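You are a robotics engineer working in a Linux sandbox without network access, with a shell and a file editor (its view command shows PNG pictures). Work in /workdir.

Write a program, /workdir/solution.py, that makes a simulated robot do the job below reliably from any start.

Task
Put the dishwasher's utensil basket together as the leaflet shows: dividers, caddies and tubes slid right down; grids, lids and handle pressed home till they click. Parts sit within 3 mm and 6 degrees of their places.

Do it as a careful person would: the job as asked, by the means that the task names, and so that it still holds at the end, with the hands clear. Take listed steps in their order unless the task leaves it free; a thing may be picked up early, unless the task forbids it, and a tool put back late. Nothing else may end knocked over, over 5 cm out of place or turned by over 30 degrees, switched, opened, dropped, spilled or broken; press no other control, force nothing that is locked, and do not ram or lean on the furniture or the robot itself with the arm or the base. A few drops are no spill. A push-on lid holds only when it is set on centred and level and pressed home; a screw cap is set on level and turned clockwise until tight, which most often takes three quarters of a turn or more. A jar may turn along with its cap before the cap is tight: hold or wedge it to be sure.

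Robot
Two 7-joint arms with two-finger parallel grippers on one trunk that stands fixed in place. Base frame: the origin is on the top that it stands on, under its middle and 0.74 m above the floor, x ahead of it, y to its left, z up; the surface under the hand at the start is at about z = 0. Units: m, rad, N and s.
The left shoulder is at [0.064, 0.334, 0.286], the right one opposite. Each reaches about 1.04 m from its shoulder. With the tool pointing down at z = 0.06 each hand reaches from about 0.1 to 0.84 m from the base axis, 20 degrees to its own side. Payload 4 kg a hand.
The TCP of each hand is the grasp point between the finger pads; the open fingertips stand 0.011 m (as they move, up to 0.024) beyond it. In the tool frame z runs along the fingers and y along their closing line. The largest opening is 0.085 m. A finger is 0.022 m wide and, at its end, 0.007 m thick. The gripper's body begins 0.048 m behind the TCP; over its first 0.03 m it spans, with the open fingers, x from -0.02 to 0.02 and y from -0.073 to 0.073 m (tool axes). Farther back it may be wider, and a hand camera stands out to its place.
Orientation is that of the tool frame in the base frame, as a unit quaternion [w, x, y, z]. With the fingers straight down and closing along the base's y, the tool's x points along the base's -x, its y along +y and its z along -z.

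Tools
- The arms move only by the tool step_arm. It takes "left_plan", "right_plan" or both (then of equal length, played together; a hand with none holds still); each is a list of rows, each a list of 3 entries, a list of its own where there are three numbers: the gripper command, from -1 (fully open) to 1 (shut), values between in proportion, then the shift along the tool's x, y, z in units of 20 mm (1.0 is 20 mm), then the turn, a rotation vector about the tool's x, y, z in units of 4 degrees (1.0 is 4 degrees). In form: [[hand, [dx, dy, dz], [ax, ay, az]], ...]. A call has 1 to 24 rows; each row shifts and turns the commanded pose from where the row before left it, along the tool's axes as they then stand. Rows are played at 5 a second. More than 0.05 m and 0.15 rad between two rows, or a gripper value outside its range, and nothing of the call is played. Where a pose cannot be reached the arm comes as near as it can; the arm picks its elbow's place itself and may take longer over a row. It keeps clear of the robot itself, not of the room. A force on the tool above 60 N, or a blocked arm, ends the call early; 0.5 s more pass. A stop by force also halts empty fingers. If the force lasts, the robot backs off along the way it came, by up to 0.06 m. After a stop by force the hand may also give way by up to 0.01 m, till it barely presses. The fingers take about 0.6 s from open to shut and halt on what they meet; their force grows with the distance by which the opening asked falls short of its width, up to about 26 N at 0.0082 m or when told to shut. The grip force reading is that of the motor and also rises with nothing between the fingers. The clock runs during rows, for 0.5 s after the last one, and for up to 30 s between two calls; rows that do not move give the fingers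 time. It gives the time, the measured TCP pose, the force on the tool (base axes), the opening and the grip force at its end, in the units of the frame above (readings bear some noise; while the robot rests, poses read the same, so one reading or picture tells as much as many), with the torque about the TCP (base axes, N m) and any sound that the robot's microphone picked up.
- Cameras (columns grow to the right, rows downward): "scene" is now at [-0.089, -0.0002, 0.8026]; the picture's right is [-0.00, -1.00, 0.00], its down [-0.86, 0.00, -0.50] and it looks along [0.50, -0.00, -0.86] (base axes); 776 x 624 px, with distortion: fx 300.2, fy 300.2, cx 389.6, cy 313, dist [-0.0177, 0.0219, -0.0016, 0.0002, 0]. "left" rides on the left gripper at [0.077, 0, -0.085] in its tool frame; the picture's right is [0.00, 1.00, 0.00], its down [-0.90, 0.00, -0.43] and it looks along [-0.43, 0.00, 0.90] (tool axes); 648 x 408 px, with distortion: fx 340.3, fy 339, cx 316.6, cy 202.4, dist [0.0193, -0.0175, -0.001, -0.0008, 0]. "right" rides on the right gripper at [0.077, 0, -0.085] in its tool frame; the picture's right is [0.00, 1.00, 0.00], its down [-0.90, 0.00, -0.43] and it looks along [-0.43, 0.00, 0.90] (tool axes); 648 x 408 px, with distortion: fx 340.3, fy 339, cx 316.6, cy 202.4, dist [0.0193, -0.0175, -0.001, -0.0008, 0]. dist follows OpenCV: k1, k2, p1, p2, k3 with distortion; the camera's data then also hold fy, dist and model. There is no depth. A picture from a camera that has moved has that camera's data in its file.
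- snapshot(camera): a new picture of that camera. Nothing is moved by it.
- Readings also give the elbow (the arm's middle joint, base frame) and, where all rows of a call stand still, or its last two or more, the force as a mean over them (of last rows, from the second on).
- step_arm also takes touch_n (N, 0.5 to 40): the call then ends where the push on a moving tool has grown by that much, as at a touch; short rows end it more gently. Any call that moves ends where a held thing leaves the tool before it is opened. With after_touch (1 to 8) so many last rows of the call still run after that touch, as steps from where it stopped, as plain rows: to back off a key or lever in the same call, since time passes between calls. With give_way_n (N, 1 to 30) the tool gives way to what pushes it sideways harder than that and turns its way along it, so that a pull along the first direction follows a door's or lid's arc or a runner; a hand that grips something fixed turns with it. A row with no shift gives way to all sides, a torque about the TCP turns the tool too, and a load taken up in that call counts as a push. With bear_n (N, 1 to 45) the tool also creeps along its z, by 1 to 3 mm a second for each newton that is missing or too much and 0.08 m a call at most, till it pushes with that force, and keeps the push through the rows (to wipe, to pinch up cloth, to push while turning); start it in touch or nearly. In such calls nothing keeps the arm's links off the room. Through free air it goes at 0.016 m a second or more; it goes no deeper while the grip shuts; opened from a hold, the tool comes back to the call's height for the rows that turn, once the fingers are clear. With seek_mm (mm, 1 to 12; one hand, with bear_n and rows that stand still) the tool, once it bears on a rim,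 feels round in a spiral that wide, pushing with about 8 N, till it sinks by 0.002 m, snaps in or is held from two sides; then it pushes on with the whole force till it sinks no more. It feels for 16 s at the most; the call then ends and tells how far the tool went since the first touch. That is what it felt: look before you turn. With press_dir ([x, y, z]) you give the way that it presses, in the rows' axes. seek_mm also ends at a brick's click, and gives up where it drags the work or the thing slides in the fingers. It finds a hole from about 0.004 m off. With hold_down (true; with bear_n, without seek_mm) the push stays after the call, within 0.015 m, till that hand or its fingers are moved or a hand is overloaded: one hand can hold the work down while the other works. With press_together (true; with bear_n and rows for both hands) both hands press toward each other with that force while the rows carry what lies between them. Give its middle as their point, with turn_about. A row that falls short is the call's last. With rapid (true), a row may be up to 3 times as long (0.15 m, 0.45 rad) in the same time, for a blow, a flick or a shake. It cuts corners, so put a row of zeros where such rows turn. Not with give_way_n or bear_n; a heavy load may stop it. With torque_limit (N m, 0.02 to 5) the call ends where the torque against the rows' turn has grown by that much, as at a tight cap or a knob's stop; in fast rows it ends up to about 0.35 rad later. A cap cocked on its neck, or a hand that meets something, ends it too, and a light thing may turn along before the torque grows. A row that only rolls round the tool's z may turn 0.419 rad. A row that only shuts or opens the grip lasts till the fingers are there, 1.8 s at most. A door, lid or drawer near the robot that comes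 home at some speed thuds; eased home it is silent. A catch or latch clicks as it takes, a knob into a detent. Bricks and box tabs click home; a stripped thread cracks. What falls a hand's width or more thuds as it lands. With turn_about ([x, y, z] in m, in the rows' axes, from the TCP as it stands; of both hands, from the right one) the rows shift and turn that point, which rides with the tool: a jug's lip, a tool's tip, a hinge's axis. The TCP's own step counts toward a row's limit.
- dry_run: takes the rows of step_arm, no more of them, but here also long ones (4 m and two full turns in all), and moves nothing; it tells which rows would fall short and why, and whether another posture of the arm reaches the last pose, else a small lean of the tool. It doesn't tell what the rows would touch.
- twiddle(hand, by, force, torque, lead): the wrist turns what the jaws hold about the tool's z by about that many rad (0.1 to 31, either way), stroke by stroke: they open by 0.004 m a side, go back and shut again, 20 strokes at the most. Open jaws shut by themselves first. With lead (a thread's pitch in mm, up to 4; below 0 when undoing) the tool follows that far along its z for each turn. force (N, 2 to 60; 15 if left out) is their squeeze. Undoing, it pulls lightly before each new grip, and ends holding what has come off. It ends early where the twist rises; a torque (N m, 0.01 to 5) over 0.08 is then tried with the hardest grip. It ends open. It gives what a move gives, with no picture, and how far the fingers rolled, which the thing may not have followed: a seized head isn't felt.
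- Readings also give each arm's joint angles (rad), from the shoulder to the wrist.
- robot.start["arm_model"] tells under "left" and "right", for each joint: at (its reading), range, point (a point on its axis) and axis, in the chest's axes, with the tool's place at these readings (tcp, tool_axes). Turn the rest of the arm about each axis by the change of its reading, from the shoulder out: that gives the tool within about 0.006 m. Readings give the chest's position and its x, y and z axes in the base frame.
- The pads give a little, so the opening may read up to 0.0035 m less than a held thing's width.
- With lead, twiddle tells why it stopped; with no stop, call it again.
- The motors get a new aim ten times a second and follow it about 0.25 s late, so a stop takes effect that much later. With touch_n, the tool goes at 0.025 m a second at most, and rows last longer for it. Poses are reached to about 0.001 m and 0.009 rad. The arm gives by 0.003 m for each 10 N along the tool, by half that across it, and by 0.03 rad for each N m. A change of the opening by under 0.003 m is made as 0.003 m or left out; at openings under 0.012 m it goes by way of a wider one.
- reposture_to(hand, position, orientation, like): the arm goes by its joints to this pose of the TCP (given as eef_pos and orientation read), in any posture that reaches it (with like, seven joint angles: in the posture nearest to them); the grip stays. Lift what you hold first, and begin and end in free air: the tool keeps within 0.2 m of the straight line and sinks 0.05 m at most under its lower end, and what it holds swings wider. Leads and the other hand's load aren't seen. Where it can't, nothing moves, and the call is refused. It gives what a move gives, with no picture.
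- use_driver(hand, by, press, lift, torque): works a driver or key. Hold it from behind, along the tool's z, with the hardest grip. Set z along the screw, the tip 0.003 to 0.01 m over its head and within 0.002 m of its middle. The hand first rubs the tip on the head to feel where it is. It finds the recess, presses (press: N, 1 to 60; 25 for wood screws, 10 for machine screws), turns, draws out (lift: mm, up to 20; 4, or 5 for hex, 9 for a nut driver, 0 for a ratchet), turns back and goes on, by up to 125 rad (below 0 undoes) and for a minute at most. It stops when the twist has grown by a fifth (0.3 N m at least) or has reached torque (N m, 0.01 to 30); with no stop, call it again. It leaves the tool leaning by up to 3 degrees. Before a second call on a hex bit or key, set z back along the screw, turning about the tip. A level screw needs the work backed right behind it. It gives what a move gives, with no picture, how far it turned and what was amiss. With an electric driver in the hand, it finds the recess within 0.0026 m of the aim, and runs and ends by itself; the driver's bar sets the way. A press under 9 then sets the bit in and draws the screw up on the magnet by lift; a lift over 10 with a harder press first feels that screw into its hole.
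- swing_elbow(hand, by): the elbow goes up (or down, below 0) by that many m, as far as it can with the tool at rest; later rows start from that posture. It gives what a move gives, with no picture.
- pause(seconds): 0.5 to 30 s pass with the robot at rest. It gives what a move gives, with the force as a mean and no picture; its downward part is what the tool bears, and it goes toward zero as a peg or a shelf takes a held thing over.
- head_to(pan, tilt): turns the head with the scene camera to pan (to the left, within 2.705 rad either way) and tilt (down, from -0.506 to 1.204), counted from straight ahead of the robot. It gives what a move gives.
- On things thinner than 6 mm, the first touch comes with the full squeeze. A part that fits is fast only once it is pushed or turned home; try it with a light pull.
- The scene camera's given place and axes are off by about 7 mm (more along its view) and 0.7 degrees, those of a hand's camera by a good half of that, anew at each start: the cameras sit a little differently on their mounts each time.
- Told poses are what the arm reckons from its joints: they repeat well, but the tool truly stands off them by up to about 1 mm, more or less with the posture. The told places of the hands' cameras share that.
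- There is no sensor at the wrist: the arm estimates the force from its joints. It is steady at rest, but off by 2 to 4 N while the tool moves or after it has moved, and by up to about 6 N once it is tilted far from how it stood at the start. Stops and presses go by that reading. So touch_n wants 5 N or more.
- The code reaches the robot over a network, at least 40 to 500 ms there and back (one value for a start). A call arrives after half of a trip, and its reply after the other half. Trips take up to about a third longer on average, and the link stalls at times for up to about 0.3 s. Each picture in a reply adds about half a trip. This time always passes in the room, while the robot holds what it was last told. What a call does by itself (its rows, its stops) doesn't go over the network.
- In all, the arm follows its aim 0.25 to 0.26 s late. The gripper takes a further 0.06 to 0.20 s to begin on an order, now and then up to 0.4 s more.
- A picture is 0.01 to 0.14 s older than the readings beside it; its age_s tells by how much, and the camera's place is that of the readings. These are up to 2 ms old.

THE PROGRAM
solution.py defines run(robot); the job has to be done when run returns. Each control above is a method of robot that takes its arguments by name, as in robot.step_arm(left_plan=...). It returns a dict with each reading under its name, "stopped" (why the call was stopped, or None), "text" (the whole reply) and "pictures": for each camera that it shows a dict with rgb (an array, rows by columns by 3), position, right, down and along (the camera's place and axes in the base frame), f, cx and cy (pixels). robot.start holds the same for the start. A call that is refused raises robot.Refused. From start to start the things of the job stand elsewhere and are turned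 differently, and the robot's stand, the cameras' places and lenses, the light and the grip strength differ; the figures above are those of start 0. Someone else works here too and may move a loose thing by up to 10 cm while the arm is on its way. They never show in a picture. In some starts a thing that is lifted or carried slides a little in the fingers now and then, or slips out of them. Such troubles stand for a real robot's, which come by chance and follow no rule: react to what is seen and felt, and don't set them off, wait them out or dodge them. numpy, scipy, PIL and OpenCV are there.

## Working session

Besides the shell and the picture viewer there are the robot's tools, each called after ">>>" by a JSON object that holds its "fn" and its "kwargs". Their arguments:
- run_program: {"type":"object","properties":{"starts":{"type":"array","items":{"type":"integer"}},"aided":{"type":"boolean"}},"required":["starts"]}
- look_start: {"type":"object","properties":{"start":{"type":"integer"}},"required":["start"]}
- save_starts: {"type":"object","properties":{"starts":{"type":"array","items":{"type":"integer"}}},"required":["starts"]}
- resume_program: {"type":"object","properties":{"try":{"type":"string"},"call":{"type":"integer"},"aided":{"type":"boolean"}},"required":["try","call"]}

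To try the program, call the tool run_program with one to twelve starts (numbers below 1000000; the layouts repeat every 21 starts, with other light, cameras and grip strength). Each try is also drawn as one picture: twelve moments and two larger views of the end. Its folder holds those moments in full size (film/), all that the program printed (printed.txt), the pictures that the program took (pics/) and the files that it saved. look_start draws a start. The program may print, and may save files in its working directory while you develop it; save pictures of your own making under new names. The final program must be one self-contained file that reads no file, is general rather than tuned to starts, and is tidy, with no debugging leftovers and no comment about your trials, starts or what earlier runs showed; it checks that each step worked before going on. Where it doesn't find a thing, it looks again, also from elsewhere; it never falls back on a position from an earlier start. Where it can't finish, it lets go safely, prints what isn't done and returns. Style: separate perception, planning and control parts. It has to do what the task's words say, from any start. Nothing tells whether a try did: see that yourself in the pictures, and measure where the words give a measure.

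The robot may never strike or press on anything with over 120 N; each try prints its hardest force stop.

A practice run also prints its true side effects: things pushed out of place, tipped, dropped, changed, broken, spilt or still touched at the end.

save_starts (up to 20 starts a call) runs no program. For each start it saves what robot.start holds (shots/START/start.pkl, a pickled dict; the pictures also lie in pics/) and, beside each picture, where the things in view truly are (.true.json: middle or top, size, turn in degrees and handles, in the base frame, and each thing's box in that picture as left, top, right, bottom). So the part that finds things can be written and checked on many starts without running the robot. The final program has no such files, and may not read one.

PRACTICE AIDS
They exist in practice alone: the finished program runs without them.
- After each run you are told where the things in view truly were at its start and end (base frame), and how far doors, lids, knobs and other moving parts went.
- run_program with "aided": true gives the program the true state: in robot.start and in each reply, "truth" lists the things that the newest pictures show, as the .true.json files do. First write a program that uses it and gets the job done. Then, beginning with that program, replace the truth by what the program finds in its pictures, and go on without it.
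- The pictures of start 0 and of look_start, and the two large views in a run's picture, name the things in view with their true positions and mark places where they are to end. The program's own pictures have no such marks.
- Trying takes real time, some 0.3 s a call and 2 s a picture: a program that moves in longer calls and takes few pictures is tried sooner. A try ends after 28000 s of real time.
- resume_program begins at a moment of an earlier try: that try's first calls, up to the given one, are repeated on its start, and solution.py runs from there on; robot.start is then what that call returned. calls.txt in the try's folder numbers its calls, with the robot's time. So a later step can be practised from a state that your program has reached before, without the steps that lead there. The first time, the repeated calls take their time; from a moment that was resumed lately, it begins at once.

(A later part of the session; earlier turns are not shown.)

```bash
cd /workdir/dev && cat src/e_kinematics.py src/f_world.py src/g_routes.py
```

```text
from d_finding import *  #DEV


# ======================================================================
# Planning: the arms' reach
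# ======================================================================

DOWN = turn(y=np.pi)


def euler_zyz(matrix):
    tilt = np.arctan2(np.hypot(matrix[0, 2], matrix[1, 2]), matrix[2, 2])
    first = np.arctan2(matrix[1, 2], matrix[0, 2])
    rest = rotation((0, -tilt, 0)) @ rotation((0, 0, -first)) @ matrix
    last = heading(rest)
    return np.array([first, tilt, last]), np.array([wrap(first + np.pi), -tilt, wrap(last + np.pi)])


class Kinematics:
    """One arm, as a ball shoulder, an elbow and a ball wrist."""

    def __init__(self, model, chest):
        self.at, self.limits = np.array(model["at"]), np.array(model["range"])
        self.points = apply(chest, model["point"])
        self.axes = unit(model["axis"]) @ chest[:3, :3].T
        self.tool = chest @ frame(model["tcp"], squared_up(np.transpose(model["tool_axes"])))
        self.upright, points, axes = self.forward(np.zeros(7))
        self.signs = np.sign(axes.sum(1))
        self.shoulder = np.r_[points[0, :2], points[1, 2]]
        self.upper, self.fore, self.hand = np.diff([*points[1::2, 2], self.upright[2, 3]])

    def forward(self, joints):
        """The tool's pose, and a point on each joint's axis and its direction."""
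        carried, points, axes = np.eye(4), [], []
        for point, axis, angle in zip(self.points, self.axes, joints - self.at):
            points.append(apply(carried, point))
            axes.append(carried[:3, :3] @ axis)
            spin = rotation(axis * angle)
            carried = carried @ frame(point - spin @ point, spin)
        return carried @ self.tool, np.array(points), np.array(axes)

    def postures(self, pose, swivel):
        line = pose[:3, 3] - self.hand * pose[:3, 2] - self.shoulder
        cosine = (line @ line - self.upper ** 2 - self.fore ** 2) / (2 * self.upper * self.fore)
        if not -1 < cosine < np.cos(0.45):
            return
        elbow, bearing = np.arccos(cosine), np.arctan2(line[1], line[0])
        pitch = np.arccos(unit(line)[2]) - np.arctan2(self.fore * np.sin(elbow), self.upper + self.fore * cosine)
        upper = rotation(unit(line) * swivel) @ rotation((0, 0, bearing)) @ rotation((0, pitch, 0))
        shoulder = min(euler_zyz(upper), key=lambda angles: abs(angles[2])) if swivel else (bearing, pitch, 0)
        fore = upper @ rotation((0, elbow, 0))
        for wrist in euler_zyz(fore.T @ pose[:3, :3] @ self.upright[:3, :3].T):
            yield np.r_[shoulder, elbow, wrist] * self.signs

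    def room(self, joints):
        """How far the joints are from their limits, the rolling ones counting for half."""
        return np.min(np.minimum(joints - self.limits[:, 0], self.limits[:, 1] - joints) / (2, 1, 2, 1, 2, 1, 2))

    def solve(self, pose, near=None):
        """Joints for the pose with the elbow up, or None; with `near`, only in that posture."""
        for swivel in (0, 0.3, -0.3):
            for joints in self.postures(pose, swivel):
                like = abs(joints[4]) < 2.0 if near is None else np.abs(joints - near)[4:].max() < 1.2
                if like and self.room(joints) > 0.04:
                    return joints
        return None

    def links(self, joints):
        """The upper arm and forearm as boxes."""
        _, points, axes = self.forward(joints)
        return [(frame(points[k], np.column_stack([axes[k], np.cross(along, axes[k]), along])),
                 block(55, 50, (-45, length / MM + 45))[None])
                for k, length in ((1, self.upper), (3, self.fore))
                for along in [axes[k + 1] * self.signs[k + 1]]]
from e_kinematics import *  #DEV


# ======================================================================
# Planning: what the leaflet asks for
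# ======================================================================

HALF_TURN = turn(z=np.pi)


@dataclass(frozen=True)
class Handling:
    """How one kind of part is held and put in; lengths in its own frame."""
    width: float            # between the pads
    depth: float            # height of the fingertips
    mouth: float            # height above its seat at which it enters
    key: tuple              # the point that has to meet the mouth
    plate: bool = False     # goes into slots; held by its faces
    railed: bool = False    # goes into a channel; only one way round
    clicks: bool = False

    @property
    def turns(self):
        return [np.eye(4)] if self.railed else [np.eye(4), HALF_TURN]


COVER = Handling(6 * MM, 12 * MM, 8 * MM, (0, 0, 0), clicks=True)
HANDLING = {
    DIVIDER: Handling(3 * MM, 64 * MM, 96 * MM, (0, 41.5 * MM, 0), plate=True),
    HANDLE: Handling(10 * MM, 126 * MM, 96 * MM, (0, 41.5 * MM, 0), plate=True, clicks=True),
    CADDY: Handling(56 * MM, 45 * MM, 56 * MM, (-30.7 * MM, 0, 6 * MM), railed=True),
    TUBE: Handling(24 * MM, 60 * MM, 56 * MM, (-17.7 * MM, 0, 6 * MM), railed=True),
    SPOON_GRID: COVER, FORK_GRID: COVER, LID: COVER,
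}
INNER_PARTS = (DIVIDER, SPOON_GRID, FORK_GRID)      # these go in while the basket is still open and bare


@dataclass(eq=False)
class Seat:
    """A part's place in the basket or, if `on` is given, on the part in that seat."""
    shape: Shape
    pose: np.ndarray
    on: "Seat" = None
    part: Body = None


def leaflet_seats():
    """All seats, in the order of the leaflet's steps."""
    def pair(shape, x, y, z, mirrored=False, yaw=0.0):
        return [Seat(shape, shift(side * x * MM, y * MM, z * MM) @ turn(z=yaw + np.pi * (mirrored and side < 0)))
                for side in (1, -1)]

    caddies = pair(CADDY, 134.7, 0, 0, mirrored=True)
    return [*pair(DIVIDER, 52, 0, 4), *pair(SPOON_GRID, 26, 0, 92), *pair(FORK_GRID, 78, 0, 92), *caddies,
            *(Seat(LID, shift(z=62 * MM), caddy) for caddy in caddies),
            *pair(TUBE, 52, -65.3, 0, yaw=-np.pi / 2), Seat(HANDLE, shift(z=4 * MM))]


class World:
    """What is known to stand on the table."""

    def __init__(self):
        self.seats = leaflet_seats()
        self.basket, self.things = None, []

    @property
    def assembly(self):
        return [self.basket, *(seat.part for seat in self.seats if seat.part in self.things)]

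    def next_seats(self):
        """The empty seats of the first step that isn't done."""
        empty = [seat for seat in self.seats if not seat.part]
        return [seat for seat in empty if seat.shape is empty[0].shape]

    def loose(self, shape):
        return [body for body in self.things if body.shape is shape and body not in self.assembly]

    def missing(self, shape):
        wanted = {LEAFLET: 1, TRAY: 2}.get(shape) or sum(seat.shape is shape and not seat.part for seat in self.seats)
        return max(0, wanted - len(self.loose(shape)))

    def is_astray(self, part):
        """Whether a loose part lies in the basket or on it."""
        over = BASKET.bounds + [0 * UP, 50 * MM * UP]
        return box_distance(apply(inverse(self.basket.pose), part.middle[None]), over[None])[0] < 0

    def host(self, seat):
        return seat.on.part if seat.on else self.basket

    def offset(self, seat, part):
        """How far the part's middle stands from its place in the seat, as a twist in the seat's frame."""
        middle = frame(part.shape.middle)
        relative = inverse(self.host(seat).pose @ seat.pose) @ part.pose
        return min((twist_between(middle, relative @ way @ middle) for way in HANDLING[part.shape].turns),
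                   key=lambda twist: np.linalg.norm(twist[3:]))

    def is_home(self, seat, part):
        offset = self.offset(seat, part)
        return np.linalg.norm(offset[:2]) < 3 * MM and np.linalg.norm(offset[3:]) < 6 * DEG and offset[2] < 2.5 * MM

    def lodges_in(self, seat, part):
        """Whether the part seems to have entered the seat, however far."""
        offset = self.offset(seat, part)
        askew = np.arccos(np.clip(part.pose[2, 2], -1, 1)) if part.shape is TUBE else np.linalg.norm(offset[3:])
        entered = offset[2] < max(HANDLING[part.shape].mouth - 15 * MM, 12 * MM)
        return np.linalg.norm(offset[:2]) < 5 * MM and askew < 8 * DEG and entered

    def fill(self, seat, part):
        """Notes the part as seated; one that has no play becomes a piece of its host."""
        seat.part, host = part, self.host(seat)
        if not HANDLING[seat.shape].railed:
            host.shape = host.shape.joined(seat.shape, seat.pose)
            self.things.remove(part)

    def empty_divider_seats(self):
        """Counts the dividers as missing, since only their weight held them in."""
        pieces, self.basket.shape = self.basket.shape.pieces, BASKET
        for shape, pose in pieces:
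            if shape is not DIVIDER:
                self.basket.shape = self.basket.shape.joined(shape, pose)
        for seat in self.seats:
            if seat.shape is DIVIDER:
                seat.part = None

    def put(self, body, pose):
        """Gives a body a new pose; what hangs on the basket goes along with that."""
        motion = pose @ inverse(body.pose)
        for each in self.assembly if body is self.basket else [body]:
            each.pose = motion @ each.pose


# ======================================================================
# Planning: grips
# ======================================================================

WIDEST = 85 * MM


@dataclass(eq=False)
class Grip:
    """A way to hold a thing, in the thing's frame."""
    pose: np.ndarray        # of the tool
    width: float            # between the pads
    retreat: np.ndarray     # the shift that takes the open fingers well clear of the thing
    cost: float
    seating: bool = False   # whether the part can be put into its seat like this

    @property
    def opening(self):
        return min(self.width + 20 * MM, WIDEST)

    def backed(self, share=1.0):
        return frame(share * self.retreat) @ self.pose

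    def slid_to(self, pose):
        """The grip after the thing has moved in the fingers."""
        distance, angle = gap_between(self.pose, pose)
        return replace(self, pose=pose, seating=self.seating and distance < 20 * MM and angle < 25 * DEG)


def seating_grips(shape):
    """Grips from above, upright first and then leaning about the closing line."""
    handling, grips = HANDLING[shape], []
    retreat = UP * (shape.bounds[1, 2] - handling.depth + 30 * MM)
    for lean, way in product(np.radians([0, 12, -12, 22, -22, 31, -31, 39, -39]), handling.turns):
        depth = handling.depth + (11 * MM * abs(np.sin(lean)) if handling is COVER else 0)
        pose = way @ shift(z=depth) @ turn(z=-np.pi / 2 * handling.plate) @ turn(y=lean) @ DOWN
        grips.append(Grip(pose @ shift(z=-fingertip(handling.width)), handling.width, retreat,
                          abs(lean) / (12 * DEG), seating=True))
    return grips


def pinch_sites(shape):
    """Middle, closing line and width wherever two opposite faces fit between the pads."""
    for point, normal in zip(*box_faces(shape.hull, 20 * MM)):
        enter, leave = ray_spans(point, -normal[None], shape.hull)
        widths = leave[(enter < leave) & (leave > 2 * MM) & (leave < WIDEST - 1.5 * MM) & (normal.sum() > 0)]
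        for width in np.unique(widths.astype(float).round(5)):
            if box_distance(point - normal[None] * (width + 0.2 * MM), shape.hull)[0] > 0:
                yield point - normal * width / 2, normal, width


def pinches(body, leans=(0, 20, -20, 40, -40)):
    """Grips on the body as it lies, leaning by these degrees from the steepest; the best first."""
    shape, down, grips = body.shape, -body.pose[2, :3], []
    for middle, closing, width in pinch_sites(shape):
        steepest = down - closing * (down @ closing)
        if np.linalg.norm(steepest) < 0.35:
            continue
        lever = np.linalg.norm(np.cross(middle - shape.middle, closing))
        tight = width > WIDEST - 5 * MM
        for lean, side, beyond in product(np.radians([0] if tight else leans), (1, -1), (12 * MM, 1.5 * MM)):
            ahead = rotation(closing * lean) @ unit(steepest)
            axes = np.column_stack([np.cross(side * closing, ahead), side * closing, ahead])
            pose = frame(middle, axes) @ shift(z=beyond - fingertip(width))
            if separation(pose, hand_boxes(width + 2 * MM), np.eye(4), shape.hull) > 0:
                depth = beyond + ((middle - corners_of(shape.bounds)) @ ahead).max()
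                cost = (lever / (25 * MM) + np.arccos(np.clip(ahead @ down, -1, 1)) / (20 * DEG)
                        + 1.5 * (beyond < 5 * MM) + 1.5 * tight)
                grips.append(Grip(pose, width, -ahead * min(depth + 30 * MM, 70 * MM), cost))
    return sorted(grips, key=lambda grip: grip.cost)
from f_world import *  #DEV


# ======================================================================
# Planning: keeping clear
# ======================================================================

CARRY_HEIGHT = 0.135


class Solid:
    """Boxes at a pose, and the room to leave around them."""

    def __init__(self, pose, boxes, margin=0.0):
        self.pose, self.boxes, self.margin = pose, np.reshape(boxes, (-1, 2, 3)), margin
        middles = apply(pose, self.boxes.mean(1))
        halves = (self.boxes[:, 1] - self.boxes[:, 0]) / 2 @ np.abs(pose[:3, :3]).T
        self.low, self.high = (middles - halves).min(0), (middles + halves).max(0)

    def gap(self, other):
        return separation(self.pose, self.boxes, other.pose, other.boxes)

    def meets(self, other, extra=0.0):
        margin = self.margin + other.margin + extra
        return max((self.low - other.high).max(), (other.low - self.high).max()) < margin and self.gap(other) < margin


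def clear(solids, obstacles, extra=0.0):
    return not any(solid.meets(obstacle, extra) for solid in solids for obstacle in obstacles)


TABLE = Solid(np.eye(4), block(2000, 2000, (-50, 0)), 1 * MM)
MAST = Solid(np.eye(4), block((-130, 70), 45, (0, 850)), 8 * MM)
UNSURVEYED = [Solid(np.eye(4), block(2000, 2000, (0, 170))), Solid(np.eye(4), block((630, 2000), 2000, (0, 270)))]


def hand_solids(arm, tool, opening=None):
    """The hand and what it holds; with an opening given, the empty hand."""
    solids = [Solid(tool, hand_boxes(arm.opening if opening is None else opening))]
    if arm.load and opening is None:
        solids.append(Solid(tool @ arm.held, arm.load.shape.bounds))
    return solids


def arm_solids(arm, joints, opening=None, margin=0.0):
    solids = [Solid(*link) for link in arm.kinematics.links(joints)]
    solids += hand_solids(arm, arm.kinematics.forward(joints)[0], opening)
    for solid in solids:
        solid.margin = margin
    return solids


def base_solid(arm):
    return Solid(frame(arm.kinematics.shoulder * (1, 1, 0)), block(46, 46, (0, 335)), 10 * MM)


def park_pose(arm):
    side = np.sign(arm.kinematics.shoulder[1])
    return shift(0.27, 0.6 * side, 0.41 if arm.load else 0.31) @ turn(z=-side * 130 * DEG) @ DOWN


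def look_pose(arm, target, azimuth, elevation, distance):
    """The tool's pose that has its camera look at the target from this direction, past the fingers."""
    eye = target + distance * rotation((0, 0, azimuth)) @ rotation((0, -elevation, 0))[:, 0]
    return frame(eye) @ turn(z=azimuth + np.pi) @ turn(y=elevation - 70 * DEG) @ DOWN @ frame(-arm.camera[:3, 3])


def swing_legs(kinematics, start, end):
    """A swing cut into legs in which the tool keeps near the straight line."""
    places = np.array([kinematics.forward(joints)[0][:3, 3] for joints in np.linspace(start, end, 9)])
    straying = np.linalg.norm(places - np.linspace(places[0], places[-1], 9), axis=1).max()
    if straying < 0.18 and places[:, 2].min() > places[[0, -1], 2].min() - 0.04:
        return [end]
    return swing_legs(kinematics, start, (start + end) / 2) + swing_legs(kinematics, (start + end) / 2, end)


class Space:
    """Where the arms can be and go."""

    def __init__(self, world, arms):
        self.world, self.arms = world, arms
        self.unknown = UNSURVEYED
        self.random = np.random.default_rng(0)

    def other(self, arm):
        return next(other for other in self.arms if other is not arm)

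    def thing_solids(self, without=()):
        held = [arm.load for arm in self.arms]
        solids = [Solid(body.pose, body.shape.hull, 2.5 * MM) for body in self.world.things
                  if body not in without and body not in held]
        for leaflet in self.world.loose(LEAFLET):
            behind = frame(leaflet.pose[:3, 3]) @ turn(z=heading(leaflet.pose))
            solids += [Solid(leaflet.pose, block((0, 60), 210, (0, 297)), 6 * MM),
                       Solid(behind, block((190, 900), 2000, (0, 2000)))]
        return solids

    def obstacles(self, arm, without=(), parked=False):
        """All that the arm has to keep clear of; the other arm where it is, or parked."""
        other = self.other(arm)
        joints = other.kinematics.solve(park_pose(other)) if parked else other.joints
        return [TABLE, MAST, base_solid(other), *arm_solids(other, joints, margin=25 * MM),
                *self.unknown, *self.thing_solids(without)]

    @staticmethod
    def stands_clear(arm, joints, obstacles, opening=None, extra=0.0):
        solids = arm_solids(arm, joints, opening)
        return clear(solids, obstacles, extra) and clear(solids[2:], [base_solid(arm), solids[0]], extra)

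    def reachable(self, arm, pose, obstacles):
        joints = arm.kinematics.solve(pose)
        return joints is not None and self.stands_clear(arm, joints, obstacles, extra=8 * MM)

    def effort(self, arm, poses, obstacles, opening=None):
        """How awkward it is for the arm to go through these poses; infinite if it can't."""
        joints, worst = None, 0.0
        for pose in poses:
            joints = arm.kinematics.solve(pose, joints)
            if joints is None or not self.stands_clear(arm, joints, obstacles, opening):
                return np.inf
            tightness = 10 * max(0.0, 0.15 - arm.kinematics.room(joints)) + 4 * max(0.0, 0.9 - abs(joints[3]))
            worst = max(worst, tightness + 3 * abs(joints[2]))
        return worst

    @staticmethod
    def raised(arm, pose, near=None):
        """The pose moved up till the hand and its load are at carrying height, or as far as it reaches."""
        for rise in np.arange(CARRY_HEIGHT - min(solid.low[2] for solid in hand_solids(arm, pose)), 1 * MM, -10 * MM):
            if arm.kinematics.solve(shift(z=rise) @ pose, near) is not None:
                return shift(z=rise) @ pose
        return pose

    def goes_straight(self, arm, goal):
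        obstacles = self.obstacles(arm)
        postures = [arm.kinematics.solve(blend(arm.aim, goal, share), arm.joints) for share in (0.25, 0.5, 0.75, 1)]
        return all(joints is not None and self.stands_clear(arm, joints, obstacles) for joints in postures)

    def route(self, arm, goal):
        """Postures to swing through, the last of them at the goal; None if no way is found."""
        start, end = arm.joints, arm.kinematics.solve(goal)
        obstacles = [copy(obstacle) for obstacle in self.obstacles(arm)]
        for solid, obstacle in product(arm_solids(arm, start), obstacles):
            if solid.meets(obstacle):
                obstacle.margin = solid.gap(obstacle)

        def is_free(joints):
            way_gone = min(np.abs(joints - start).max(), np.abs(joints - end).max())
            return self.stands_clear(arm, joints, obstacles, extra=min(40 * MM * way_gone - 2 * MM, 10 * MM))

        def joins(first, second):
            count = 2 + int(np.abs(second - first).max() / 0.04)
            return all(map(is_free, self.random.permutation(np.linspace(first, second, count))))

        if end is None or not is_free(end):
            return None
        path = [start, end] if joins(start, end) else self.detour(arm, start, end, is_free, joins)
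        return path and [leg for ends in zip(path, path[1:]) for leg in swing_legs(arm.kinematics, *ends)]

    def detour(self, arm, start, end, is_free, joins, count=300):
        """Grows paths from both ends through postures near the direct swing, till they meet."""
        noise = self.random.normal(0, (0.5, 0.3, 0.15, 0.4, 0.3, 0.4, 0.5), (count, 7))
        shares = self.random.uniform(0, 1, (count, 1))
        trees = [[start]], [[end]]
        for via in start + shares * (end - start) + noise * np.linspace(0.2, 1.6, count)[:, None]:
            if arm.kinematics.room(via) < 0.04 or not is_free(via):
                continue
            nearest = [[tree[0], *sorted(tree[1:], key=lambda path: np.abs(path[-1] - via).max())[:2]] for tree in trees]
            paths = [next(([*path, via] for path in tried if joins(path[-1], via)), None) for tried in nearest]
            if all(paths):
                return paths[0] + paths[1][-2::-1]
            for tree, path in zip(trees, paths):
                tree += [path] if path else []
        return None

    def viewpoint(self, arm, target, azimuth, elevation, distance):
        """A pose from which the arm's camera sees the target from about this direction, or None."""
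        obstacles = self.obstacles(arm)
        changes = sorted(product((0, 15, -15, 30, -30, 45, -45), (0, 10, -10, 20)), key=lambda change: np.hypot(*change))
        poses = (look_pose(arm, target, azimuth + aside * DEG, elevation + higher * DEG, distance) for aside, higher in changes)
        return next((pose for pose in poses if self.reachable(arm, pose, obstacles)), None)

    def watch_poses(self, arm, points, lowest):
        """Poses from which this arm's camera sees the points while the other hand works down to `lowest`."""
        worker = self.other(arm)
        blockers = [*self.thing_solids(), Solid(worker.pose, hand_boxes(worker.opening))]
        closing, options = np.arctan2(*worker.pose[1::-1, 1]), []
        for turned, elevation, distance in product(np.radians(range(0, 360, 15)), (32, 42), (0.3, 0.37)):
            pose = look_pose(arm, points.mean(0), closing + turned, elevation * DEG, distance)
            eye = (pose @ arm.camera)[:3, 3]
            hidden = np.any([hidden_by(solid.boxes, apply(inverse(solid.pose), eye),
                                       apply(inverse(solid.pose), points), 1 * MM) for solid in blockers], axis=0)
            own_side = unit(eye - points.mean(0)) @ unit(arm.kinematics.shoulder - worker.kinematics.shoulder)
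            cost = hidden.mean() + 0.4 * np.sin(turned) ** 2 - 0.15 * own_side + elevation / 200 + distance
            if hidden.mean() < 0.7:
                options.append((cost, pose))
        obstacles = self.obstacles(arm)
        for share in (0.5, 1):
            joints = worker.kinematics.solve(blend(worker.pose, lowest, share), worker.joints)
            obstacles += [] if joints is None else arm_solids(worker, joints, margin=25 * MM)
        return (pose for _, pose in sorted(options, key=lambda option: option[0]) if self.reachable(arm, pose, obstacles))

    def openness(self, spots, without):
        """How good these places on the table are to work at: with room around them, and before the robot."""
        others = [*self.thing_solids(without), MAST, *map(base_solid, self.arms)]
        if self.world.basket not in without:
            others.append(Solid(self.world.basket.pose, block(165, (-80, 50), (0, 100))))
        room = np.min([box_distance(apply(inverse(solid.pose), spots + UP * height), solid.boxes)
                       for solid in others for height in (8 * MM, 40 * MM)], axis=0)
        return np.minimum(room, 0.1) - 0.25 * np.linalg.norm(spots - (0.28, 0.04, 0), axis=1)

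    def open_spots(self, without):
        spots = lattice_of(0.03, 0.15, 0.3, 0) + (0.3, 0, 0)
        return spots[np.argsort(-self.openness(spots, without))[:4]]
```

```bash
cd /workdir/dev && cat src/h_ways.py src/i_arm.py
```

```text
from g_routes import *  #DEV


# ======================================================================
# Planning: how a part gets to its seat
# ======================================================================

MEETING_PLACE = np.array([0.36, 0.0, 0.27])
POURING_LEAN, POURING_ANGLE = 50, 145      # degrees, of the hand on the basket and of the basket


@dataclass
class Pick:
    arm: object
    part: Body
    grip: Grip
    cost: float


@dataclass
class Placing:
    """Where a held part goes next: into a seat, into the other hand or, with neither, onto the table."""
    goal: np.ndarray        # in the frame of the seat's host, or else in the base frame
    cost: float
    seat: Seat = None
    taking: Grip = None


def cheapest(options):
    return min((option for option in options if option and option.cost < np.inf),
               key=lambda option: option.cost, default=None)


def approach(pose, grip):
    """Poses of the tool on its way off a thing at this pose, with the grip opened."""
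    away = unit(pose[:3, :3] @ grip.retreat)
    poses = [frame(away * distance) @ pose @ grip.pose for distance in (0 if grip.seating else 3.5 * MM, 0.03, 0.07)]
    return [*poses, shift(z=0.06) @ poses[-1]]


class Planner:
    def __init__(self, world, space):
        self.world, self.space = world, space
        self.failed = []        # poses of the tool at which something went wrong

    def failures_at(self, tool, reach=8 * MM, turned=8 * DEG):
        gaps = [gap_between(tool, pose) for pose in self.failed]
        return sum(distance < reach and angle < turned for distance, angle in gaps)

    def picks(self, part, grips):
        """The ways to take hold of the part with these grips."""
        itself = [Solid(part.pose, part.shape.hull, 0.3 * MM)]
        around = [TABLE, *self.space.thing_solids([part])]
        obstacles = {arm: self.space.obstacles(arm, [part], parked=True) + itself for arm in self.space.arms}
        for grip in grips:
            poses = approach(part.pose, grip)
            if not clear([Solid(poses[0], finger_boxes(grip.width))], around):
                continue
            ways = []
            for arm in self.space.arms:
                across = 1.5 * (part.middle[1] * arm.kinematics.shoulder[1] < -0.03)
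                effort = self.space.effort(arm, poses, obstacles[arm], grip.opening)
                ways += [Pick(arm, part, grip, grip.cost + across + effort)] if effort < np.inf else []
            yield from sorted(ways, key=lambda way: way.cost)

    def direct_pick(self, part, seats):
        """The best way to take the part straight to one of the seats, or None."""
        ways = []
        for pick in self.picks(part, seating_grips(part.shape)):
            if not ways or pick.cost < cheapest(ways).cost:
                seating = self.seating(pick.arm, part, pick.grip, seats)
                setbacks = 3 * self.failures_at(part.pose @ pick.grip.pose)
                ways += [replace(pick, cost=pick.cost + seating.cost + setbacks)] if seating else []
        return cheapest(ways)

    def best_pick(self, parts, seats):
        """A pick that leads to a seat, at once or by a second grip; failing that, one that moves a part."""
        direct, fallback = cheapest(self.direct_pick(part, seats) for part in parts), None
        if direct:
            return direct
        for part in sorted(parts, key=is_upright):
            grips = [grip for grip in pinches(part) if not self.failures_at(part.pose @ grip.pose)]
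            fallback = fallback or next(self.picks(part, grips), None)
            useful = (grip for grip in grips if self.stands_up(part, grip) or any(self.takings(part, grip)))
            for pick in islice(self.picks(part, useful), 30):
                if self.onward(pick.arm, part, pick.grip, seats):
                    return pick
        return fallback

    def onward(self, arm, part, grip, seats):
        """What brings a part that is held like this nearer to a seat, or None."""
        return (self.seating(arm, part, grip, seats) or self.stopover(arm, part, grip, seats)
                or self.handover(arm, part, grip, seats))

    def seating(self, arm, part, grip, seats):
        if not grip.seating:
            return None
        obstacles, ways = self.space.obstacles(arm, [part], parked=True), []
        loose = self.space.thing_solids([part, *self.world.assembly])
        for seat, way in product(seats, HANDLING[part.shape].turns):
            goal = seat.pose @ way
            pose = self.world.host(seat).pose @ goal
            if not clear([Solid(pose, part.shape.bounds + [0 * UP, UP])], loose, -4 * MM):
                continue
            effort = self.space.effort(arm, approach(pose, grip), obstacles, grip.width + 10 * MM)
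            camera_outward = part.shape is LID and (goal @ grip.pose)[0, 0] > 0
            failures = self.failures_at(pose @ grip.pose)
            ways += [Placing(goal, effort + 2 * camera_outward + 3 * failures, seat)] if failures < 2 else []
        return cheapest(ways)

    @staticmethod
    def stands_up(part, grip):
        """Whether the part can be stood on the table from this grip."""
        return not HANDLING[part.shape].plate and Solid(grip.pose, hand_boxes(grip.opening)).low[2] > 1 * MM

    def stopover(self, arm, part, grip, seats):
        """Where to stand the part so that it can be taken straight to a seat from there, or None."""
        if not self.stands_up(part, grip):
            return None
        obstacles, start = self.space.obstacles(arm, [part], parked=True), part.pose
        for spot in self.space.open_spots([part]):
            ways = []
            for yaw in range(0, 360, 45):
                part.pose = goal = frame(spot) @ turn(z=yaw * DEG)
                effort = self.space.effort(arm, approach(goal, grip), obstacles, grip.opening)
                if effort < np.inf and clear([Solid(goal, part.shape.bounds)], self.space.thing_solids([part]), 8 * MM):
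                    pick = self.direct_pick(part, seats)
                    ways += [Placing(goal, effort + pick.cost)] if pick else []
            part.pose = start
            if ways:
                return cheapest(ways)
        return None

    @staticmethod
    def takings(part, grip):
        """The seating grips that a second hand can take while the first one has this grip."""
        first = [Solid(grip.backed(share), hand_boxes(opening))
                 for share, opening in ((0, grip.width), (0, grip.opening), (0.5, grip.opening))]
        return (taking for taking in seating_grips(part.shape)[:10]
                if clear([Solid(taking.backed(share), hand_boxes(taking.opening)) for share in (0, 0.5)], first, 8 * MM))

    def handover(self, arm, part, grip, seats):
        """Where in the air the other hand can take the part over and go on to a seat, or None."""
        taker = self.space.other(arm)
        takings = (taking for taking in self.takings(part, grip) if self.seating(taker, part, taking, seats))
        obstacles = {each: self.space.obstacles(each, [part], parked=True) for each in (arm, taker)}
        across = unit(taker.kinematics.shoulder - arm.kinematics.shoulder)
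        ways = []
        for taking, axes in product(islice(takings, 2), Rotation.random(1500, 0).as_matrix()):
            giving_way, taking_way = axes @ grip.pose[:3, 2], axes @ taking.pose[:3, 2]
            if max(giving_way[2], taking_way[2]) > 0.15 or unit(giving_way - taking_way) @ across < 0.75:
                continue
            goal = frame(MEETING_PLACE, axes) @ frame(-part.shape.middle)
            paths = {arm: [goal @ grip.backed(share) for share in (0, 2)],
                     taker: [goal @ taking.backed(share) for share in (0, 1, 2)]}
            effort = sum(self.space.effort(each, paths[each], obstacles[each], WIDEST) for each in paths)
            if effort < np.inf:
                giving, coming = (arm_solids(each, each.kinematics.solve(paths[each][0]), WIDEST) for each in paths)
                if clear(giving[:2], coming, 40 * MM) and clear(coming[:2], giving, 40 * MM):
                    ways.append(Placing(goal, taking.cost + effort + giving_way[2] + taking_way[2], taking=taking))
        return cheapest(ways)

    def laying(self, arm, part, grip):
        """Where to lay the held part down in the open, as flat as the hand allows; or None."""
        obstacles = self.space.obstacles(arm, [part], parked=True)
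        roll = 50 * DEG * (HANDLING[part.shape].plate and grip.width < 20 * MM)
        tilt = frame(axes=(turn(x=roll) @ DOWN @ inverse(grip.pose))[:3, :3])
        rest = resting(part.shape, np.eye(4) if self.stands_up(part, grip) and grip.seating else tilt)
        rest = shift(z=max(0.0, -Solid(rest @ grip.pose, hand_boxes(grip.width)).low[2])) @ rest
        for spot in self.space.open_spots([part]):
            goals = [frame(spot) @ turn(z=yaw * DEG) @ rest for yaw in range(0, 360, 30)]
            way = cheapest(Placing(goal, self.space.effort(arm, approach(goal, grip), obstacles, grip.opening))
                           for goal in goals
                           if clear([Solid(goal, part.shape.bounds)], self.space.thing_solids([part])))
            if way:
                return way.goal
        return None

    def dragging(self, part):
        """A pick with shut fingers that drags a flat part into the open, and the shift to make; or None."""
        others = [Solid(solid.pose, solid.boxes) for solid in (*self.space.thing_solids([part]), MAST)]
        moves = []
        for direction in (rotation((0, 0, angle))[:, 0] for angle in np.radians(range(0, 360, 15))):
            steps = (direction * length for length in np.arange(10, 160, 10) * MM)
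            moves += takewhile(lambda move: clear([Solid(frame(move + 3 * MM * UP) @ part.pose, part.shape.hull)], others), steps)
        if not moves:
            return None
        move = moves[self.space.openness(part.middle * (1, 1, 0) + moves, [part]).argmax()]
        top = frame(part.middle + UP * (part.shape.bounds[1, 0] + 1 * MM))
        grips = [Grip(inverse(part.pose) @ top @ turn(z=yaw * DEG) @ turn(y=lean * DEG) @ shift(z=11 * MM * abs(np.sin(lean * DEG)))
                      @ DOWN @ shift(z=-fingertip(0)), 0.0, part.pose[2, :3] * 50 * MM, abs(lean) / 20)
                 for lean in (0, 20, -20, 40, -40) for yaw in range(0, 360, 45)]
        for pick in self.picks(part, [grip for grip in grips if not self.failures_at(part.pose @ grip.pose)]):
            if self.can_shift(pick, frame(move) @ part.pose, [part]):
                return pick, move
        return None

    def can_shift(self, pick, goal, without):
        obstacles = self.space.obstacles(pick.arm, without, parked=True)
        return self.space.effort(pick.arm, approach(goal, pick.grip), obstacles, pick.grip.opening) < 2

    def basket_spots(self, near):
        """Poses of the basket, the nearest first, with room for it and for the parts that will hang on it."""
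        world = self.world
        early = [part for shape in INNER_PARTS for part in world.loose(shape)]
        others, in_the_way = self.space.thing_solids([*world.assembly, *early]), self.space.thing_solids(world.assembly)
        needs = []
        for seat in world.seats:
            if HANDLING[seat.shape].railed:
                grip = seating_grips(seat.shape)[0]
                needs += [(seat.pose, seat.shape.bounds), (seat.pose @ grip.pose, hand_boxes(grip.opening))]
        moves = [(*offset[:2], yaw * DEG) for offset in lattice_of(5 * MM, 0.12, 0.09, 0) for yaw in (0, 8, -8, 16, -16)]
        moves.sort(key=lambda move: np.hypot(*move[:2]) + 0.12 * abs(move[2]))
        for extra, (x, y, yaw) in [(1.5 * MM, moves[0]), *product((7 * MM, 2 * MM), moves)]:
            pose = shift(x, y) @ near @ turn(z=yaw) if x or y or yaw else near
            if (clear([Solid(pose, BASKET.bounds)], in_the_way, extra)
                    and clear((Solid(pose @ place, boxes) for place, boxes in needs), others, extra)):
                yield pose

    def basket_slide(self):
        """A pick with which to slide the basket to where it has room, and that pose; None if it may stay."""
        basket = self.world.basket
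        goal = next(self.basket_spots(basket.pose), basket.pose)
        if goal is basket.pose:
            return None
        grips = [grip for grip in pinches(basket, leans=[0]) if abs(grip.pose[1, 1]) > 0.9]
        return next(((pick, goal) for pick in self.picks(basket, grips) if self.can_shift(pick, goal, [basket])), None)

    def basket_return(self, arm, place):
        """Where to stand the held basket: at that place, unless something lies there now."""
        pick = Pick(arm, arm.load, arm.grip, 0.0)
        return next((pose for pose in islice(self.basket_spots(place), 200) if self.can_shift(pick, pose, [])), place)

    def pouring(self):
        """A pick of the basket, a spot on the table and the tool's poses that tip it out there; or None."""
        basket = self.world.basket
        grips = [grip for grip in pinches(basket, leans=(POURING_LEAN, -POURING_LEAN))
                 if abs(grip.pose[1, 1]) > 0.9 and not self.failures_at(basket.pose @ grip.pose, 35 * MM, np.pi)]
        picks, spots = list(islice(self.picks(basket, grips), 24)), self.space.open_spots([basket])
        others = [*self.space.thing_solids([basket]), MAST, *map(base_solid, self.space.arms)]
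        for height, pick in product((25 * MM, 60 * MM, 100 * MM), picks):
            obstacles, ways = self.space.obstacles(pick.arm, [basket], parked=True), []
            for spot, yaw in product(spots, range(0, 360, 20)):
                poses = pouring_poses(frame(spot + UP * height) @ turn(z=yaw * DEG), np.sign(pick.grip.pose[0, 2]))
                if clear((Solid(pose, basket.shape.bounds) for pose in poses[::-1]), others, 10 * MM):
                    tools = [pose @ pick.grip.pose for pose in poses]
                    ways.append((self.space.effort(pick.arm, tools, obstacles, pick.grip.width), spot, tools))
            effort, spot, tools = min(ways, key=lambda way: way[0], default=(np.inf, None, None))
            if effort < np.inf:
                return pick, spot, tools
        return None


def pouring_poses(spot, end):
    """Poses that tip the basket over its end (1 or -1) towards the spot's x, and then draw it off."""
    lip, poses = np.array([end * BASKET.bounds[1, 0], 0, BASKET.bounds[1, 2]]), []
    for angle in np.radians(np.linspace(POURING_LEAN, POURING_ANGLE, 8)):
        tipped = turn(y=angle) @ turn(z=np.pi * (end < 0)) @ frame(-lip)
        height = np.interp(angle, (POURING_LEAN * DEG, np.pi / 2), (80 * MM, 0))
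        poses.append(spot @ shift(z=height - Solid(tipped, BASKET.bounds).low[2]) @ tipped)
    return [*poses, poses[-1] @ shift(z=-90 * MM)]
from h_ways import *  #DEV


# ======================================================================
# Control: one arm
# ======================================================================

TOUCH = 8.0


class Trouble(Exception):
    """A step didn't work at this place; the job looks there and tries anew."""

    def __init__(self, text, place=None):
        super().__init__(text)
        self.place = place


class Arm:
    def __init__(self, robot, readings, name):
        self.robot, self.readings, self.name = robot, readings, name
        chest = frame(readings["chest position"], np.transpose(readings["chest axes"]))
        self.kinematics = Kinematics(readings["arm_model"][name], chest)
        self.load, self.grip = None, None       # the body in the fingers, and how it is held
        self.command, self.clicked = -1.0, False
        self.mount, self.camera = np.eye(4), np.eye(4)
        told = self.picture().told
        self.aim, self.camera = self.pose, inverse(self.pose) @ told

    def read(self, key):
        return np.array(self.readings[f"{self.name}_{key}"])

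    @property
    def pose(self):
        return frame(self.read("eef_pos"), Rotation.from_quat(np.roll(self.read("orientation"), -1)).as_matrix())

    @property
    def joints(self):
        return self.read("joint angles")

    @property
    def opening(self):
        return float(self.read("opening"))

    @property
    def held(self):
        """The load's pose in the tool frame."""
        return inverse(self.grip.pose)

    def has_between_pads(self, width):
        return max(0.4 * width, width - 6 * MM) < self.opening < width + 3 * MM

    def call(self, control, **arguments):
        """Runs one of the robot's controls; tells why it stopped short, or None."""
        reply = getattr(self.robot, control)(**arguments)
        self.readings.update(reply)
        self.clicked |= any(sound in str(reply.get("heard")) for sound in ("snap", "click"))
        note_reply(self, control, arguments, reply)  #LOG
        if reply["stopped"]:
            self.aim = self.pose
        if self.load:
            self.load.pose = self.pose @ self.held
            if self.opening < self.grip.width and not self.has_between_pads(self.grip.width):
                lost, self.load = self.load, None
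                raise Slipped(lost)
        return reply["stopped"]

    def play(self, rows, **options):
        return self.call("step_arm", **{f"{self.name}_plan": rows}, **options)

    def move(self, *goals, stride=25 * MM, **options):
        """Goes straight from goal to goal; tells why it stopped short, or None."""
        poses = [self.aim]
        for goal in goals:
            start = poses[-1]
            distance, angle = gap_between(start, goal)
            count = int(max(distance, angle * 0.2) / stride - 1e-6) + 1
            poses += [blend(start, goal, (k + 1) / count) for k in range(count)]
        steps = [inverse(before) @ after for before, after in zip(poses, poses[1:])]
        rows = [[self.command, (step[:3, 3] / 0.02).tolist(), (rotation_vector(step) / (4 * DEG)).tolist()]
                for step in steps]
        for first in range(0, len(rows), 24):
            self.aim = poses[min(first + 24, len(rows))]
            stopped = self.play(rows[first:first + 24], **options)
            if stopped:
                return stopped
        return None

    def feel(self, *goals, stride=5 * MM, touch=TOUCH):
        """Like move, but slowly and only up to a touch."""
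        return self.move(*goals, stride=stride, touch_n=touch)

    def rise(self, height, **options):
        return self.move(shift(z=height) @ self.aim, **options)

    def swing(self, joints, goal):
        """Goes by the joints to the goal; tells why it stopped short, or None."""
        orientation = np.roll(Rotation.from_matrix(goal[:3, :3]).as_quat(), 1)
        start, self.aim = self.aim, goal
        try:
            return self.call("reposture_to", hand=self.name, position=goal[:3, 3].tolist(),
                             orientation=orientation.tolist(), like=joints.tolist())
        except self.robot.Refused as refusal:
            note("refused", refusal)  #LOG
            self.aim = start
            return str(refusal)

    def set_fingers(self, opening):
        command = float(np.clip(1 - 2 * opening / WIDEST, -1, 1))
        if command != self.command:
            self.command = command
            self.play([[command, [0, 0, 0], [0, 0, 0]]] * 3)

    def press(self, limit):
        """Pushes down, from a touch, till a click or that force; then eases off again."""
        start, depth = self.aim, 0.0
        while not self.clicked and abs(self.read("ft_force")[2]) < limit and depth < 24 * MM:
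            depth += 2 * MM
            self.rise(-2 * MM, stride=1 * MM)
        self.move(shift(z=2 * MM) @ start, stride=4 * MM)

    def picture(self):
        self.call("pause", seconds=0.5)
        reply = self.robot.snapshot(camera=self.name)
        view = View(reply["pictures"][self.name], self.mount)
        view.tool = view.told @ inverse(self.camera)
        note_picture(self, reply, view)  #LOG
        return view


class Slipped(Trouble):
    def __init__(self, body):
        super().__init__(f"the {body.shape.name} slipped out of the fingers", body.middle * (1, 1, 0))
        self.body = body


# ======================================================================
# Control: getting about
# ======================================================================

class Pilot:
    def __init__(self, space):
        self.space = space

    def travel(self, arm, goal):
        """Takes the hand up, across and down to the goal."""
        distance, angle = gap_between(arm.aim, goal)
        if not (distance < 0.05 and angle < 0.25 and self.space.goes_straight(arm, goal)):
            self.swing_to(arm, self.space.raised(arm, goal))
        for _ in range(2):
            if np.allclose(arm.aim, goal) or not arm.feel(goal, touch=10.0):
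                break
        distance, angle = gap_between(arm.pose, goal)
        if distance > 5 * MM or angle > 3 * DEG:
            arm.rise(20 * MM)
            raise Trouble(f"the {arm.name} hand was held up on its way", goal[:3, 3])

    def swing_to(self, arm, goal):
        lifted = self.space.raised(arm, arm.aim, arm.joints)
        if lifted is not arm.aim:
            arm.move(lifted)
        for pieces in (1, 2, 5):
            route = self.space.route(arm, goal)
            note_route(arm, route)  #LOG
            if route is None:
                break
            route = [joints for ends in zip([arm.joints, *route], route) for joints in np.linspace(*ends, pieces + 1)[1:]]
            poses = [*(arm.kinematics.forward(joints)[0] for joints in route[:-1]), goal]
            if not any(map(arm.swing, route, poses)):
                return
        raise Trouble(f"the {arm.name} arm finds no way to its goal")

    def park(self, arm):
        if gap_between(arm.aim, park_pose(arm))[0] > 0.01:
            self.travel(arm, park_pose(arm))

    def make_way_for(self, arm):
        """Parks the other arm; if this one hems that in, this one first."""
        other = self.space.other(arm)
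        try:
            self.park(other)
        except Slipped:
            raise
        except Trouble:
            self.park(arm)
            self.park(other)

    def picture(self, arm):
        """A picture from where the hand is, with the robot's own parts marked as hiding."""
        view, other = arm.picture(), self.space.other(arm)
        view.blinds = [(view.tool, finger_boxes(arm.opening)), (other.pose, hand_boxes(other.opening))]
        for each in self.space.arms:
            base = base_solid(each)
            view.blinds += [*each.kinematics.links(each.joints), (base.pose, base.boxes)]
        return view

    def picture_from(self, arm, pose):
        self.travel(arm, pose)
        return self.picture(arm)
```

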